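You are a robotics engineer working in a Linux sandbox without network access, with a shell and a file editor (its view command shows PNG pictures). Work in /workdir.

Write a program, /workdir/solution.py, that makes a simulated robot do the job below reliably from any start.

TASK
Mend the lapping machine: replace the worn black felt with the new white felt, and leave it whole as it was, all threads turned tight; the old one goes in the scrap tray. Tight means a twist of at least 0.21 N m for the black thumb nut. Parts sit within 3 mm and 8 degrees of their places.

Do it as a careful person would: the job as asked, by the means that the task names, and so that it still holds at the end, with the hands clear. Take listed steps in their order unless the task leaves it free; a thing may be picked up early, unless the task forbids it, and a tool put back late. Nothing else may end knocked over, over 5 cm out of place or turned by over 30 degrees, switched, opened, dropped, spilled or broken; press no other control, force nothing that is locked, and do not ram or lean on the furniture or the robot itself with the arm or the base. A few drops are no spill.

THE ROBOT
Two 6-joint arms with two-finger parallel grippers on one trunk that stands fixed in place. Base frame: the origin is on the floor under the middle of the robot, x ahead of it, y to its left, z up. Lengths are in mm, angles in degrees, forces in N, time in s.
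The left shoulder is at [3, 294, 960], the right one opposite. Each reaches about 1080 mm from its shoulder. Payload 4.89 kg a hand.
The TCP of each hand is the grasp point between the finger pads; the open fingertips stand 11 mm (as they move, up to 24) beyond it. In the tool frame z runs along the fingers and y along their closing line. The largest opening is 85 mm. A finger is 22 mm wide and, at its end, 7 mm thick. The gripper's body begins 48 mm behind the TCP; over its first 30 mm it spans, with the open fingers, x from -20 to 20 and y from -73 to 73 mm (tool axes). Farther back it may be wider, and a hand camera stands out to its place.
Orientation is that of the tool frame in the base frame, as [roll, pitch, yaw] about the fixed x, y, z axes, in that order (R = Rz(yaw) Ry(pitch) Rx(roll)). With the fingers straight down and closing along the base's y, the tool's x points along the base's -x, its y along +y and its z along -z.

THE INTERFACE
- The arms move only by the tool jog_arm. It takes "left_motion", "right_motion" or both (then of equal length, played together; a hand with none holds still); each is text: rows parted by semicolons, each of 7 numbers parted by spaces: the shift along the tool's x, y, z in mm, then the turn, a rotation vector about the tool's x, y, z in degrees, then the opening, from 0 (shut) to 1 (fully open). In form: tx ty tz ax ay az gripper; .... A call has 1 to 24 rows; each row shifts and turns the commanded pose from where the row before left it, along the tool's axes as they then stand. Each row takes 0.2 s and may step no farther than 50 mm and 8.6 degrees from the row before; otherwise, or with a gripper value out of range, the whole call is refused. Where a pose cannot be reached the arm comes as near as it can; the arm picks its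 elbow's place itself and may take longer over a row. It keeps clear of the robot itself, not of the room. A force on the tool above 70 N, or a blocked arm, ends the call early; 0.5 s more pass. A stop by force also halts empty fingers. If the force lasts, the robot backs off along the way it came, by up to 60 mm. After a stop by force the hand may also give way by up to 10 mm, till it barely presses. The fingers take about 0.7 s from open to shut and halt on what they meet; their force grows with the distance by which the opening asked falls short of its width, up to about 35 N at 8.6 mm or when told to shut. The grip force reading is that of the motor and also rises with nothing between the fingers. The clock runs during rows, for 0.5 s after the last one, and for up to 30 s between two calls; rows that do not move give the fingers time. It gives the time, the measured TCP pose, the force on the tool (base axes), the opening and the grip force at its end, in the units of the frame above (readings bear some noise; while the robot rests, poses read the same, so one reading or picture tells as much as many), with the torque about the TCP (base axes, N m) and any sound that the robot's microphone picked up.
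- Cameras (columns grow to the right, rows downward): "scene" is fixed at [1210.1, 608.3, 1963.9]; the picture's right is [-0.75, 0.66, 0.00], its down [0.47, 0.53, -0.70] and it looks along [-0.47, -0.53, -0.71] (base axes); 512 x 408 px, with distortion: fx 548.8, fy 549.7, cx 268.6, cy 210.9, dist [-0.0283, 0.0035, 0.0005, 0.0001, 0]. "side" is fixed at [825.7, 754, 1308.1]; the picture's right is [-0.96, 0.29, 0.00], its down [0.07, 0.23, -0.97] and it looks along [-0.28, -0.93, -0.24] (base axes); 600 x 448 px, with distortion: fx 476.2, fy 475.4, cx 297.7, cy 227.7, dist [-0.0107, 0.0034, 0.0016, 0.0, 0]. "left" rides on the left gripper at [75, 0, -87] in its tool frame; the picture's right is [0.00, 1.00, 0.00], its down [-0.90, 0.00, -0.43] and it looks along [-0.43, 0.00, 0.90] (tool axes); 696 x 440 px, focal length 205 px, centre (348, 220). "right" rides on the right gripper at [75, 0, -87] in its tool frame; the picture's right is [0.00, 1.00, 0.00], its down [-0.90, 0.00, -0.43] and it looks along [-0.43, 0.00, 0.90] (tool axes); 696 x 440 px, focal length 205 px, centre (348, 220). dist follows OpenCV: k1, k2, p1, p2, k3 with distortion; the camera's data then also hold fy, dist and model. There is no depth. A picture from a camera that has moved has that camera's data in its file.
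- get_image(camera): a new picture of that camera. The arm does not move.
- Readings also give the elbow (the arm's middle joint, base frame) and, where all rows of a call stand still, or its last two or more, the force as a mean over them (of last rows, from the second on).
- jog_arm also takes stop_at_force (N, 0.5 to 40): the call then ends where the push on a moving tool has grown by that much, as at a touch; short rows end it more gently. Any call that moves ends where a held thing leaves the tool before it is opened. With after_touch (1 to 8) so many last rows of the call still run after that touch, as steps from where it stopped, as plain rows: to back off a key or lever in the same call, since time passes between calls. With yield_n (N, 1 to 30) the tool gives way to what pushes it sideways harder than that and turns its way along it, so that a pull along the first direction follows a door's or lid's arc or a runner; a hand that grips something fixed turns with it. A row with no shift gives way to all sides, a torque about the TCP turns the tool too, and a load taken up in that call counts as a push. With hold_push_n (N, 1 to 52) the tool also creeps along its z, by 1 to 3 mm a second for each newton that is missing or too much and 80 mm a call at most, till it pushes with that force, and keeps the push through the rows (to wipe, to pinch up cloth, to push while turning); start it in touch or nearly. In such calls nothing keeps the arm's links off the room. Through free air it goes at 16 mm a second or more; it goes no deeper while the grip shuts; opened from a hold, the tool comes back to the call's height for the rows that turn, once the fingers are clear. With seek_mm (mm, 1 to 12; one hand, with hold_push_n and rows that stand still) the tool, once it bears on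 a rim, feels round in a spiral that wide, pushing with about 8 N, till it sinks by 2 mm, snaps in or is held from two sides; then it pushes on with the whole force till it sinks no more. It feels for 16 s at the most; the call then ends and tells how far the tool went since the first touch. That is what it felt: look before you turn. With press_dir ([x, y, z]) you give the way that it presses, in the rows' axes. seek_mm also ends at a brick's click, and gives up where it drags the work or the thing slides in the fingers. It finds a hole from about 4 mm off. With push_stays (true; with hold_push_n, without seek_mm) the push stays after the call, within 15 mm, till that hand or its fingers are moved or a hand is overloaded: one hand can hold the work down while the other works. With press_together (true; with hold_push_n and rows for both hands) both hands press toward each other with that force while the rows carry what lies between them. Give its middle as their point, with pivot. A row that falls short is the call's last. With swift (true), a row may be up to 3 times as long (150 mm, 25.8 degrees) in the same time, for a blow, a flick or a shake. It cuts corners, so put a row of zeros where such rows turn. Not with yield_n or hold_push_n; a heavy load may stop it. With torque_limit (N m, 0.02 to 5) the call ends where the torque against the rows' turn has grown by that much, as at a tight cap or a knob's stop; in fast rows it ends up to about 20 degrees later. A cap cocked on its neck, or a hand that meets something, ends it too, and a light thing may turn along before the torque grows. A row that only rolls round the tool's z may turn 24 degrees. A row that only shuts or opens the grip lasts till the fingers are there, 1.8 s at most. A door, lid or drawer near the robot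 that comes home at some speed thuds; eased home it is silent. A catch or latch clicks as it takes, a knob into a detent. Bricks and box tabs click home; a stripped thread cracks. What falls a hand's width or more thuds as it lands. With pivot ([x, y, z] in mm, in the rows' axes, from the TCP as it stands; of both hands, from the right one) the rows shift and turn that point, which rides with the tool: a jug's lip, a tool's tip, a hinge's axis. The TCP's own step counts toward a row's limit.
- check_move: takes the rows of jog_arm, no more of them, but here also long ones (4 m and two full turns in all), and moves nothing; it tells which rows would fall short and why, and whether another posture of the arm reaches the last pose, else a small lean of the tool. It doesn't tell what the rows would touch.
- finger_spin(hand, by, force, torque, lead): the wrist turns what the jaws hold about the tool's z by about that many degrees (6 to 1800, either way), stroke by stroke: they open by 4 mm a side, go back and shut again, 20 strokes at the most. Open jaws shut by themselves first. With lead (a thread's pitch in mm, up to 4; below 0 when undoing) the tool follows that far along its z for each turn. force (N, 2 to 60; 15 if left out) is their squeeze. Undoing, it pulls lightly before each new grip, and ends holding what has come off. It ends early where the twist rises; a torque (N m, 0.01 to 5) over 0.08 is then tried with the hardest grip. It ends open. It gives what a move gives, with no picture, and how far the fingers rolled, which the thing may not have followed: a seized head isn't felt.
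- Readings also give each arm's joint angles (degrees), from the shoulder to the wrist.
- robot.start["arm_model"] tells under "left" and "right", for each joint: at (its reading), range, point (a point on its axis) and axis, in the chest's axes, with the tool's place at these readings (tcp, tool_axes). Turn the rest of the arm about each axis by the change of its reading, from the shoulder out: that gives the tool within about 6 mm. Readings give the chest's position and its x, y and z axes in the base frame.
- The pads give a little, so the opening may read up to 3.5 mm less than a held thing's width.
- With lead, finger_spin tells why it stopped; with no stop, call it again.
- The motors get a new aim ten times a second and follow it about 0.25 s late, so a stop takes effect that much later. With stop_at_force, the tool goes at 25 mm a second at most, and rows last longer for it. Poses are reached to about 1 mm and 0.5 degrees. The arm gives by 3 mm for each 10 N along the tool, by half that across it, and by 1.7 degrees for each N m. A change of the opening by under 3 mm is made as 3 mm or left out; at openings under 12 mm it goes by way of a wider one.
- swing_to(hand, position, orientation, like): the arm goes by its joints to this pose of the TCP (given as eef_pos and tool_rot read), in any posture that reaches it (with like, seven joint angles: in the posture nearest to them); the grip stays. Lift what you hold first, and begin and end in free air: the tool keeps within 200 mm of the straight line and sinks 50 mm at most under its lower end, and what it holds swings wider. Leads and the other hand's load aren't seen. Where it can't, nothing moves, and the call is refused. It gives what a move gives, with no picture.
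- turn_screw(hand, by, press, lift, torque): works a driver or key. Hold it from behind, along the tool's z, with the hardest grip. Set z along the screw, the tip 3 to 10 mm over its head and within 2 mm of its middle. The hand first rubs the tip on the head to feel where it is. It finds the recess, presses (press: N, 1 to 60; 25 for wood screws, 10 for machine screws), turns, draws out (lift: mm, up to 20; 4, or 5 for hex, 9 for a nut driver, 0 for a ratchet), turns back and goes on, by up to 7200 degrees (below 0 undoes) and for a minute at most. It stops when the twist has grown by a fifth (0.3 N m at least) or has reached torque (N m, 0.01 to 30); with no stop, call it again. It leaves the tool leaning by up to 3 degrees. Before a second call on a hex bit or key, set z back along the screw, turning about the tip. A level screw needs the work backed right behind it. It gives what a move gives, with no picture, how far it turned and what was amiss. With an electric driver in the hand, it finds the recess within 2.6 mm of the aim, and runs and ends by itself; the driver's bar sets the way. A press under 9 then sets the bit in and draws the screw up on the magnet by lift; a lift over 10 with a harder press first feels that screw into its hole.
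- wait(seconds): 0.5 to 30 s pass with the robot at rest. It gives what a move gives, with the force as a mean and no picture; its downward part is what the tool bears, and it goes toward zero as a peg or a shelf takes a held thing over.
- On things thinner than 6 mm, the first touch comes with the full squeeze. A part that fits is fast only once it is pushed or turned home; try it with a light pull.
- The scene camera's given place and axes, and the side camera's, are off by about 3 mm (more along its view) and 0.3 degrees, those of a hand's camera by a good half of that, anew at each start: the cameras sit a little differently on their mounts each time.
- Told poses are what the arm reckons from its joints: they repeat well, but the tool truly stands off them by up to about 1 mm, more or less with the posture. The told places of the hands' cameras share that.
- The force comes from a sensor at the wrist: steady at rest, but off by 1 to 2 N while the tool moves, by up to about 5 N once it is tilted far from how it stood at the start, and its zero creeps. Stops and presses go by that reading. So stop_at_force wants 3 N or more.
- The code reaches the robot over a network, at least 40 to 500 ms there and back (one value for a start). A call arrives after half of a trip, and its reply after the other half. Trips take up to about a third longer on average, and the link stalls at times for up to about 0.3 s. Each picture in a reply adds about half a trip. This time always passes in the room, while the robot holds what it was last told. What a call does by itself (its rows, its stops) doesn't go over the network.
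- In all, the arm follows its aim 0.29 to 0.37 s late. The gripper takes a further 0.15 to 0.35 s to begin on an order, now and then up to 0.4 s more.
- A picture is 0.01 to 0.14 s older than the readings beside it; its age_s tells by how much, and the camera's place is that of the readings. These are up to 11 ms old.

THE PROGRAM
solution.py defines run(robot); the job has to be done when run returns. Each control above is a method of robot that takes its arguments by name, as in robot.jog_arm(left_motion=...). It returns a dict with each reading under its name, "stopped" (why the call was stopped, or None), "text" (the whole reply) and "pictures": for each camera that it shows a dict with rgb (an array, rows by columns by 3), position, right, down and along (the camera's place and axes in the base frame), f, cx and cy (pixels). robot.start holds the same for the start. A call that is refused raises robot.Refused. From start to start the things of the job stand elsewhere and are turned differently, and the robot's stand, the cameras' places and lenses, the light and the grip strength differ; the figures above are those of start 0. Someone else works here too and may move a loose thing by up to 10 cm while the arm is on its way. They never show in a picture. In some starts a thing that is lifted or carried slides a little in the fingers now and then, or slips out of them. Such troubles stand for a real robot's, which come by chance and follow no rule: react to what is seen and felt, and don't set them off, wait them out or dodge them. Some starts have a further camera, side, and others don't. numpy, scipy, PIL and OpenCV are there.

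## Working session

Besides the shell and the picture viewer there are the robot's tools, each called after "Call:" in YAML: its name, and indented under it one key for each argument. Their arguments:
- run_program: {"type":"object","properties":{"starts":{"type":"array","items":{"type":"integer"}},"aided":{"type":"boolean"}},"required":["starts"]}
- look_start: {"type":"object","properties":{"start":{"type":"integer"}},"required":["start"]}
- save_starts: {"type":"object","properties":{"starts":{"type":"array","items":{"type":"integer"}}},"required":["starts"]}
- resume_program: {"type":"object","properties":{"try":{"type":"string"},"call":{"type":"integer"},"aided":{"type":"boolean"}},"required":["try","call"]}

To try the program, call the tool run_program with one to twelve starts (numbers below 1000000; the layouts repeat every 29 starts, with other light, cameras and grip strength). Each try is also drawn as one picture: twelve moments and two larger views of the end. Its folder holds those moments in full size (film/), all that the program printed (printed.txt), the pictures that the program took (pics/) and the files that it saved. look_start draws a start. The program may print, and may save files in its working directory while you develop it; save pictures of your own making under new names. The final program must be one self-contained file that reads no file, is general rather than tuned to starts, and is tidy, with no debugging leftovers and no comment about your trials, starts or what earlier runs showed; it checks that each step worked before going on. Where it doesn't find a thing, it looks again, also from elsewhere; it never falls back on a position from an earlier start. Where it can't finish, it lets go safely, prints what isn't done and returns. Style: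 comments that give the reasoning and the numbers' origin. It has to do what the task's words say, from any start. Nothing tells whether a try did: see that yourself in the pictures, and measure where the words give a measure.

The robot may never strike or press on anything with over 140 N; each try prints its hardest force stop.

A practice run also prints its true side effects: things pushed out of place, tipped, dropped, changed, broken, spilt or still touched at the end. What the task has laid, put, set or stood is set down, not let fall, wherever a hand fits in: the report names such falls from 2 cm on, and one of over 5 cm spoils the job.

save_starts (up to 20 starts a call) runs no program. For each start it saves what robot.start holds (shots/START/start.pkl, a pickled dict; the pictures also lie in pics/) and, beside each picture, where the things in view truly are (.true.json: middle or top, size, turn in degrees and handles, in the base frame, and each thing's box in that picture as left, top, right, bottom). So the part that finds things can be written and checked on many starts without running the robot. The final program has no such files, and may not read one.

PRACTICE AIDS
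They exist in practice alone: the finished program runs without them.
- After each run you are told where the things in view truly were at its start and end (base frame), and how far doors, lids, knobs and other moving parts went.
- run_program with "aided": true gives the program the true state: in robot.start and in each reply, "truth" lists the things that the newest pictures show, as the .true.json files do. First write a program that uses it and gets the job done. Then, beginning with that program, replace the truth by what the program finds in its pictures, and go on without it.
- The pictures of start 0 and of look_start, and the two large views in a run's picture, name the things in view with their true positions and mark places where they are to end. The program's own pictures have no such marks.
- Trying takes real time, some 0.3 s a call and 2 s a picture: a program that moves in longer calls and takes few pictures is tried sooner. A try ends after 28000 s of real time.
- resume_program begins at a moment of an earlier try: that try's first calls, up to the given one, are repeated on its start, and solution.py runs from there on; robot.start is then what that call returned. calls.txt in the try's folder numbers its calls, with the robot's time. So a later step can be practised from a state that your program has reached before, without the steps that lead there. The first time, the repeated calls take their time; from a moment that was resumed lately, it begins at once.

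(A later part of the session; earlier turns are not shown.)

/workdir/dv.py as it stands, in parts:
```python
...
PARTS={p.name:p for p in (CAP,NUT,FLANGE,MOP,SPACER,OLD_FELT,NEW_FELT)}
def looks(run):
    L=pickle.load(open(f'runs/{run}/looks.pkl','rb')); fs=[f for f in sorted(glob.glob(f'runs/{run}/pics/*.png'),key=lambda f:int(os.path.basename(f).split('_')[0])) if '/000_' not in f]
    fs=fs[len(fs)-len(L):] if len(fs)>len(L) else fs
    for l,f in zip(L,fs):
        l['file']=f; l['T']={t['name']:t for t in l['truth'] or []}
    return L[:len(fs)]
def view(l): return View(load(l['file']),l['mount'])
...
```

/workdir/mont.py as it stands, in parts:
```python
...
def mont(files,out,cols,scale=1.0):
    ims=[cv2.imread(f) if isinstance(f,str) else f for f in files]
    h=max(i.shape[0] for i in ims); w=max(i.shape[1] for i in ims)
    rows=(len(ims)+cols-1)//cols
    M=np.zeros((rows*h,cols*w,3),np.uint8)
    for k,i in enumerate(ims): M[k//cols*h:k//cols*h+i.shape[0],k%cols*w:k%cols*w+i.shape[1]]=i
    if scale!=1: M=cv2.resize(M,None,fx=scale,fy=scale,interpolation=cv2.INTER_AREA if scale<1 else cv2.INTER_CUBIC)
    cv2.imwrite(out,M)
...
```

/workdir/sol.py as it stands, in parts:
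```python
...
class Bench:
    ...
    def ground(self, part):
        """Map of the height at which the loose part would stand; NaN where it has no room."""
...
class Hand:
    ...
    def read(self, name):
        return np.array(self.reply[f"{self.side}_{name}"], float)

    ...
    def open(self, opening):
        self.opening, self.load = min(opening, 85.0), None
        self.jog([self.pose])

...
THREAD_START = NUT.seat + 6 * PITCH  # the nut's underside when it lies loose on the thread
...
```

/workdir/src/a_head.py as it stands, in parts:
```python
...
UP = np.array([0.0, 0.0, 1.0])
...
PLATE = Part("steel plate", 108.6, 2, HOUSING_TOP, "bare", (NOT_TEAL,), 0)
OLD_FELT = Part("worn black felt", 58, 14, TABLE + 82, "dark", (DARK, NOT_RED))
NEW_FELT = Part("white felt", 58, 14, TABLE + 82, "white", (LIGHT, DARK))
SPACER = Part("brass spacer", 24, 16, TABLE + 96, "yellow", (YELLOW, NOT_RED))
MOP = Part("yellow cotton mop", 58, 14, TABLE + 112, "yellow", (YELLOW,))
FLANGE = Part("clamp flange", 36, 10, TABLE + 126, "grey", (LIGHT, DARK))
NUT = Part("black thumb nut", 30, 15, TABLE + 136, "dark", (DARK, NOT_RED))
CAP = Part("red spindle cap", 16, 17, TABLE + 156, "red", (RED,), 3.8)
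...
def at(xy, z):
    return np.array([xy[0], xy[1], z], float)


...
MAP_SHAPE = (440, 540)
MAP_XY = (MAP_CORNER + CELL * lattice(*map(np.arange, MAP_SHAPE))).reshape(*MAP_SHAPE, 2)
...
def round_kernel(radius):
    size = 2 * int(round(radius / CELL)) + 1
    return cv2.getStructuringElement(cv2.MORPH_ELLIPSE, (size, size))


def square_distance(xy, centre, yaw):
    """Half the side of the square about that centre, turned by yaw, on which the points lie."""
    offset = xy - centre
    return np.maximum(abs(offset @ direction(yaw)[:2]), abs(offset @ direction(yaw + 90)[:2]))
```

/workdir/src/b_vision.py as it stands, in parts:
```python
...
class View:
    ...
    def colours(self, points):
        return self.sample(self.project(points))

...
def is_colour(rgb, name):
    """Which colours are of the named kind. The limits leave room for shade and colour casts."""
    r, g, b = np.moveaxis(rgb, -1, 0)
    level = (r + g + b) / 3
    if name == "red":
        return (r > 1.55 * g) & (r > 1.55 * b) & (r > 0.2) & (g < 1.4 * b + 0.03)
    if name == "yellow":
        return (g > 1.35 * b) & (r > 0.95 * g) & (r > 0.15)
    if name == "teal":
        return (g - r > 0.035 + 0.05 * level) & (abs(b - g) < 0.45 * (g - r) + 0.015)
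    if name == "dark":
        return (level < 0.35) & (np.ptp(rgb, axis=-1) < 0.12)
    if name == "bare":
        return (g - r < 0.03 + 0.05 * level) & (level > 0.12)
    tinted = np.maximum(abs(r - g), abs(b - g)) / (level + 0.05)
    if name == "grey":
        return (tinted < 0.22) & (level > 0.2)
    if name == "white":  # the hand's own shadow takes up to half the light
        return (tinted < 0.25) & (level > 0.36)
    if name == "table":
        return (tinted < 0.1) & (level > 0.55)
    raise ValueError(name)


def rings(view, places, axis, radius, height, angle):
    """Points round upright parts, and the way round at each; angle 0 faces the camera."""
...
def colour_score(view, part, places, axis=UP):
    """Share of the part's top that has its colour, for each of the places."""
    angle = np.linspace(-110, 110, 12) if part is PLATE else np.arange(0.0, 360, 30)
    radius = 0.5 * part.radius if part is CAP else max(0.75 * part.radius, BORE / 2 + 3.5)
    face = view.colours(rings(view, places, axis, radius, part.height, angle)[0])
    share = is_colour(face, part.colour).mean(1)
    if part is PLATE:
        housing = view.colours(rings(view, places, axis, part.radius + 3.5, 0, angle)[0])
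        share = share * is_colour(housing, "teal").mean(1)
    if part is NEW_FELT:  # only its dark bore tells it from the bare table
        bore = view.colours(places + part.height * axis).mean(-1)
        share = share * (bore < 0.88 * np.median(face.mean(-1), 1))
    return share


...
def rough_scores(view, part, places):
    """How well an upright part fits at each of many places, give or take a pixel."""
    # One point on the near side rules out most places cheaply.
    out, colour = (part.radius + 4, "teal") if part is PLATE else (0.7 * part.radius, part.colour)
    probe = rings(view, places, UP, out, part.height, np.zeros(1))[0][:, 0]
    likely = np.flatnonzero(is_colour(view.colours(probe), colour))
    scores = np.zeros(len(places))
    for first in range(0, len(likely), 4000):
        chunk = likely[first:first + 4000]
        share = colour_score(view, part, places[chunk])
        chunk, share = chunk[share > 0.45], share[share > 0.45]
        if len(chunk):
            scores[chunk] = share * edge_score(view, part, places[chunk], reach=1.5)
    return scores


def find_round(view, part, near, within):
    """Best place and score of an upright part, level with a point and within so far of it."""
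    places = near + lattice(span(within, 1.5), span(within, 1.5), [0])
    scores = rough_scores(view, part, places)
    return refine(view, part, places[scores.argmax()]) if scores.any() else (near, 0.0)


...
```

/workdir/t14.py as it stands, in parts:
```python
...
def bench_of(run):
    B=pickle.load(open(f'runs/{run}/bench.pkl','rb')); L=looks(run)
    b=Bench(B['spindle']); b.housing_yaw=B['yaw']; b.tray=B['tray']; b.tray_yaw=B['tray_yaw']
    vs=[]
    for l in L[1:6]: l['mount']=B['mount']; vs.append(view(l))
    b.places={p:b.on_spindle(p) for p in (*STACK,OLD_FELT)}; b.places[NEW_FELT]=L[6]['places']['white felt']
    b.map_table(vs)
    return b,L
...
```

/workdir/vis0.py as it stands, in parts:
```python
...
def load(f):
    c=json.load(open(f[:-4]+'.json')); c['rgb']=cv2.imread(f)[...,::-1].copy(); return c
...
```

```bash
cd /workdir && cat > t18.py <<'E'
from t14 import *
np.set_printoptions(precision=2)
ims=[]
for run,ns in (('018_start30',(183,185,188)),('018_start39',(184,186,189))):
  for n in ns:
    l=[x for x in looks(run) if x['n']>=n][0]; v=view(l); p=l['places']['black thumb nut']
    print(v.colours(rings(v,p[None],UP,11,15,np.arange(0,360,90.))[0])[0].round(2).tolist())
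    ims.append(l['file'])
mont(ims,'v/a.png',3,0.9)
E
python3 t18.py | cut -c1-600
```

```text
[[0.5, 0.49000000953674316, 0.47999998927116394], [0.46000000834465027, 0.44999998807907104, 0.4399999976158142], [0.5, 0.49000000953674316, 0.47999998927116394], [0.5400000214576721, 0.5400000214576721, 0.5199999809265137]]
[[0.6000000238418579, 0.6000000238418579, 0.5899999737739563], [0.6200000047683716, 0.6200000047683716, 0.6100000143051147], [0.5899999737739563, 0.5899999737739563, 0.5799999833106995], [0.5799999833106995, 0.5799999833106995, 0.5699999928474426]]
[[0.5699999928474426, 0.5600000023841858, 0.550000011920929], [0.6100000143051147, 0.6100000143051147, 0.6000000238418579], [0.6000000238418579, 0.6000000238418579, 0.5899999737739563], [0.6100000143051147, 0.6100000143051147, 0.5899999737739563]]
[[0.41999998688697815, 0.41999998688697815, 0.4000000059604645], [0.38999998569488525, 0.3799999952316284, 0.3700000047683716], [0.4000000059604645, 0.38999998569488525, 0.3700000047683716], [0.4399999976158142, 0.41999998688697815, 0.4099999964237213]]
[[0.5899999737739563, 0.5899999737739563, 0.5699999928474426], [0.6700000166893005, 0.6700000166893005, 0.6399999856948853], [0.6800000071525574, 0.6800000071525574, 0.6499999761581421], [0.6600000262260437, 0.6600000262260437, 0.6200000047683716]]
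[[0.3499999940395355, 0.3799999952316284, 0.3700000047683716], [0.49000000953674316, 0.4699999988079071, 0.46000000834465027], [0.44999998807907104, 0.4399999976158142, 0.4300000071525574], [0.5299999713897705, 0.5099999904632568, 0.49000000953674316]]
```

View /workdir/v/a.png

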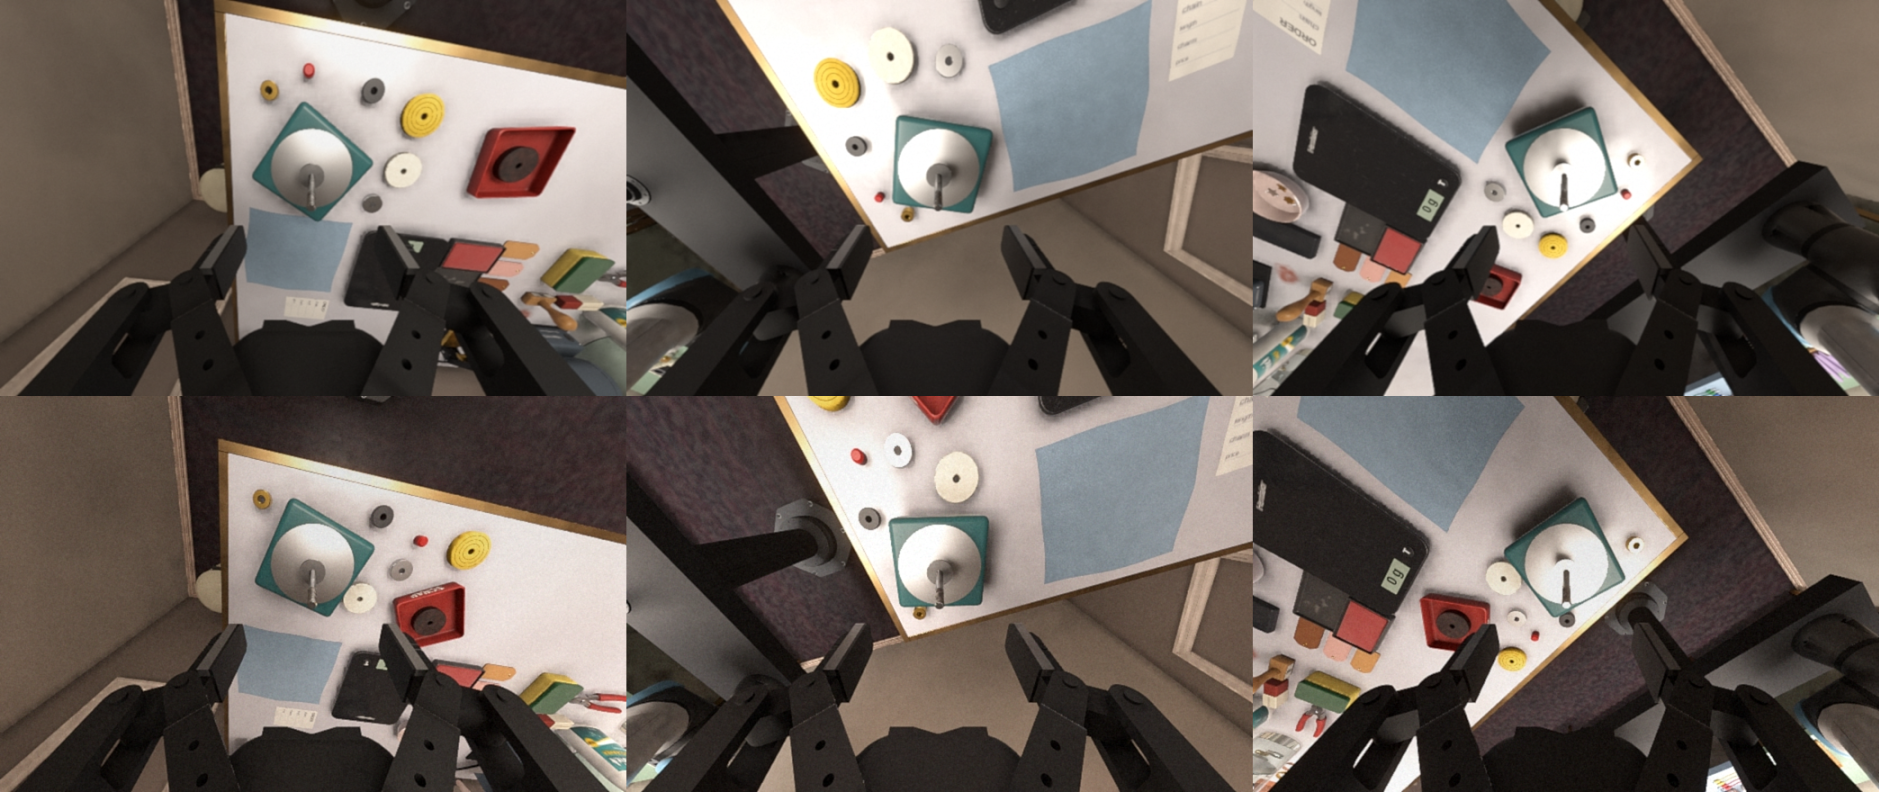

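```bash
cd /workdir && python3 - <<'E'
p='src/a_head.py'; s=open(p).read()
s=s.replace('TABLE + 136, "dark"','TABLE + 136, "glossy black"'); open(p,'w').write(s)
p='src/b_vision.py'; s=open(p).read()
s=s.replace('''        return (level < 0.35) & (np.ptp(rgb, axis=-1) < 0.12)
''','''        return (level < 0.45) & (np.ptp(rgb, axis=-1) < 0.16)
    if name == "glossy black":  # it turns grey where it mirrors the lamp
        return (level < 0.75) & (np.ptp(rgb, axis=-1) < 0.09)
''')
s=s.replace('''    if part is NEW_FELT:  # only its dark bore''','''    if part is SPACER:  # its polished top may glare white
        side = view.colours(rings(view, places, axis, part.radius, part.height / 2, np.linspace(-50, 50, 6))[0])
        share = np.maximum(share, is_colour(side, part.colour).mean(1))
    if part is NEW_FELT:  # only its dark bore''')
s=s.replace('''    # One point on the near side rules out most places cheaply.
    out, colour = (part.radius + 4, "teal") if part is PLATE else (0.7 * part.radius, part.colour)
    probe = rings(view, places, UP, out, part.height, np.zeros(1))[0][:, 0]
    likely = np.flatnonzero(is_colour(view.colours(probe), colour))
''','''    # Two points, on the top and on the near side, rule out most places cheaply.
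    out, colour = (part.radius + 4, "teal") if part is PLATE else (0.7 * part.radius, part.colour)
    probes = rings(view, places, UP, [out, part.radius], [part.height, part.height / 2], np.zeros(2))[0]
    likely = np.flatnonzero(is_colour(view.colours(probes), colour).any(1))
''')
open(p,'w').write(s)
E
sh build.sh dev
cat > t17.py <<'E'
from t14 import *
from multiprocessing import Pool
cv2.setNumThreads(1)
def smap(v,part,g,area):
    near=(np.linalg.norm(MAP_XY-v.eye[:2],axis=-1)<330)&np.isfinite(g)&area; s=np.zeros(MAP_SHAPE,np.float32)
    if near.any(): s[near]=rough_scores(v,part,np.dstack([MAP_XY,g])[near])
    return s.astype(np.float16)
def groups(L):
    G=[];cur=[]
    for l in L:
        if 'overview' in l['who']:
            cur.append(l)
        elif cur: G.append(cur); cur=[]
    G.append(cur)
    return G[:-1]+[G[-1][:3],G[-1][5:8],G[-1][8:11]]
def one(d):
    run=d[5:]; b,L=bench_of(run); first=[view(l) for l in L[1:6]]; out=[]; dec={}
    area=MAP_XY[...,0]>=MAP_XY[b.to_edge>0][:,0].min()
    for G in groups(L)[-3:]:
        vs=[view(l) for l in G]; T={}
        for l in [x for x in L if x['n']<=G[-1]['n']]: T.update({k:v for k,v in l['T'].items() if 'centre' in v})
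        b.places={PARTS[k]:v for k,v in G[0]['places'].items()}
        for part in PARTS.values():
            g=b.ground(part)
            if part not in dec: dec[part]=np.max([smap(v,part,g,area) for v in first],0)
            out.append(dict(run=run,n=G[0]['n'],part=part.name,true=np.array(T[part.name]['centre']),pos=G[0]['pos'],maps=[smap(v,part,g,area) for v in vs],dec=dec[part],bare=b.to_edge>0))
    return out
if __name__=='__main__':
    R=sum(Pool(2).map(one,[d for d in sorted(glob.glob('runs/018_start*')) if '33' not in d]),[])
    pickle.dump(R,open('/tmp/R.pkl','wb'))
E
time OMP_NUM_THREADS=1 OPENBLAS_NUM_THREADS=1 python3 t17.py
cat > t18.py <<'E'
from dv import *
R=pickle.load(open('/tmp/R.pkl','rb')); np.set_printoptions(precision=2)
for p in PARTS:
    rows=[]
    for x in [x for x in R if x['part']==p]:
        ag=np.sort([cv2.dilate(m.astype(np.float32),round_kernel(2)) for m in x['maps']],0)[-2]
        dec=cv2.dilate(x['dec'].astype(np.float32),round_kernel(8))*('white' not in p)
        dist=np.linalg.norm(MAP_XY-x['true'][:2],axis=-1); at_=dist<4; far=dist>PARTS[p].diameter
        if np.linalg.norm(x['true'][:2]-x['pos'][:2])>160: t=td=np.nan
        else: t=ag[at_].max(); td=dec[at_].max()
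        f=ag*far*(dec<0.25); i=np.unravel_index(f.argmax(),f.shape)
        rows.append((t,td,(ag*far).max(),f.max(),*MAP_XY[i]))
    r=np.array(rows); print(p,'true',np.sort(r[:,0])[:6],'dec at true',np.sort(np.nan_to_num(r[:,1]))[-4:],'\n   raw false',np.sort(r[:,2])[-3:],'excl',np.sort(r[:,3])[-5:],r[r[:,3].argmax(),4:])
E
python3 t18.py
```

```text
red spindle cap true [0.62 0.66 0.66 0.66 0.66 0.68] dec at true [0. 0. 0. 0.] 
   raw false [0.35 0.36 0.38] excl [0.33 0.34 0.34 0.36 0.38] [974. 174.]
black thumb nut true [0.72 0.73 0.74 0.75 0.76 0.76] dec at true [0.29 0.35 0.35 0.35] 
   raw false [0.43 0.44 0.44] excl [0.26 0.27 0.29 0.3  0.34] [928.  14.]
clamp flange true [0.32 0.41 0.51 0.52 0.54 0.56] dec at true [0.14 0.14 0.15 0.15] 
   raw false [0.52 0.53 0.56] excl [0.35 0.35 0.36 0.49 0.56] [936.  36.]
yellow cotton mop true [0.75 0.75 0.75 0.75 0.75 0.76] dec at true [0. 0. 0. 0.] 
   raw false [0. 0. 0.] excl [0. 0. 0. 0. 0.] [ 300. -560.]
brass spacer true [0.23 0.47 0.6  0.61 0.62 0.63] dec at true [0.08 0.08 0.08 0.3 ] 
   raw false [0.26 0.28 0.28] excl [0.25 0.25 0.26 0.26 0.26] [ 762. -328.]
worn black felt true [0.58 0.63 0.64 0.65 0.65  nan] dec at true [0. 0. 0. 0.] 
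   raw false [0.4  0.41 0.41] excl [0.25 0.26 0.26 0.27 0.28] [ 660. -296.]
white felt true [0.61 0.62 0.63 0.64 0.64 0.65] dec at true [0. 0. 0. 0.] 
   raw false [0.34 0.34 0.37] excl [0.33 0.33 0.34 0.34 0.37] [820. 118.]
real	2m54.608s
user	4m33.296s
sys	0m30.877s
```

```bash
cd /workdir && cat > t18.py <<'E'
from t14 import *
R=pickle.load(open('/tmp/R.pkl','rb')); np.set_printoptions(precision=2); B={}
for p in PARTS:
    rows=[]
    for x in [x for x in R if x['part']==p]:
        if x['run'] not in B: B[x['run']]=bench_of(x['run'])[0]
        b=B[x['run']]
        ag=np.sort([cv2.dilate(m.astype(np.float32),round_kernel(2)) for m in x['maps']],0)[-2]
        dist=np.linalg.norm(MAP_XY-x['true'][:2],axis=-1); at_=dist<4; far=dist>PARTS[p].diameter
        plain=(b.to_edge>2)&(square_distance(MAP_XY,b.tray,b.tray_yaw)>55)&(square_distance(MAP_XY,b.spindle,b.housing_yaw)>62)
        f=ag*far*plain; i=np.unravel_index(f.argmax(),f.shape)
        rows.append((plain[at_].any(),f.max(),(ag*far*(b.to_edge>2)).max(),*MAP_XY[i]))
    r=np.array(rows); print(p,r[:,0].mean(),'false on bare',np.sort(r[:,1])[-5:],r[r[:,1].argmax(),3:],'incl known',np.sort(r[:,2])[-3:])
# on-spindle test
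for d in sorted(glob.glob('runs/018_start*')):
    if '33' in d: continue
    L=looks(d[5:]); from t17 import groups
    for G in groups(L)[:3]:
        vs=[view(l) for l in G]; s=G[0]['spindle']; on=[k for k,v in G[0]['places'].items() if v[2]>1010]
        order=[CAP,NUT,FLANGE,MOP,SPACER,OLD_FELT]; top=[p for p in order if p.name in on]
        absent=[order[len(order)-len(top)-1]]+([NEW_FELT] if not top else [])
        def sc(p): return np.sort([find_round(v,p,at(s,THREAD_START if p is NUT else p.seat),1.5)[1] for v in vs])[::-1]
        print(d[9:],*(['ON',top[0].name.split()[-1],sc(top[0])] if top else []),'| OFF',*[(p.name.split()[0 if 'felt' in p.name else -1]+str(sc(p))) for p in absent])
E
python3 t18.py
```

```text
red spindle cap 1.0 false on bare [0.11 0.12 0.15 0.15 0.19] [798. 100.] incl known [0.35 0.35 0.36]
black thumb nut 1.0 false on bare [0.27 0.27 0.29 0.29 0.37] [910.  72.] incl known [0.29 0.29 0.37]
clamp flange 1.0 false on bare [0.38 0.38 0.38 0.38 0.41] [ 656. -288.] incl known [0.38 0.38 0.41]
yellow cotton mop 1.0 false on bare [0. 0. 0. 0. 0.] [ 300. -560.] incl known [0. 0. 0.]
brass spacer 1.0 false on bare [0.17 0.17 0.18 0.2  0.22] [806. 152.] incl known [0.18 0.2  0.22]
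worn black felt 0.0 false on bare [0.1  0.11 0.13 0.16 0.18] [ 654. -196.] incl known [0.21 0.22 0.25]
white felt 1.0 false on bare [0.29 0.29 0.3  0.3  0.32] [914.  76.] incl known [0.32 0.32 0.33]
start30 ON mop [0.63 0.63 0.6 ] | OFF flange[0. 0. 0.]
start30 ON spacer [0.34 0.33 0.15] | OFF mop[0. 0. 0.]
start30 | OFF worn[0. 0. 0.] white[0.26 0.14 0.  ]
start31 ON spacer [0.36 0.33 0.08] | OFF mop[0. 0. 0.]
start31 ON felt [0.6  0.51 0.25] | OFF spacer[0. 0. 0.]
start31 | OFF worn[0. 0. 0.] white[0.23 0.18 0.18]
start32 ON flange [0.74 0.52 0.41] | OFF nut[0.12 0.07 0.  ]
start32 ON spacer [0.4  0.37 0.31] | OFF mop[0. 0. 0.]
start32 | OFF worn[0. 0. 0.] white[0.3  0.19 0.  ]
start34 ON mop [0.63 0.61 0.6 ] | OFF flange[0. 0. 0.]
start34 ON spacer [0.39 0.36 0.18] | OFF mop[0. 0. 0.]
start34 | OFF worn[0. 0. 0.] white[0.29 0.2  0.19]
start35 ON flange [0.76 0.5  0.45] | OFF nut[0.22 0.11 0.  ]
start35 ON mop [0.67 0.65 0.63] | OFF flange[0. 0. 0.]
start35 | OFF worn[0. 0. 0.] white[0.29 0.16 0.  ]
start38 ON mop [0.66 0.66 0.64] | OFF flange[0. 0. 0.]
start38 ON felt [0.69 0.57 0.  ] | OFF spacer[0. 0. 0.]
start38 | OFF worn[0. 0. 0.] white[0.28 0.21 0.17]
start39 ON nut [0.63 0.53 0.5 ] | OFF cap[0. 0. 0.]
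start39 ON spacer [0.41 0.36 0.1 ] | OFF mop[0. 0. 0.]
start39 | OFF worn[0. 0. 0.] white[0.24 0.19 0.  ]
```

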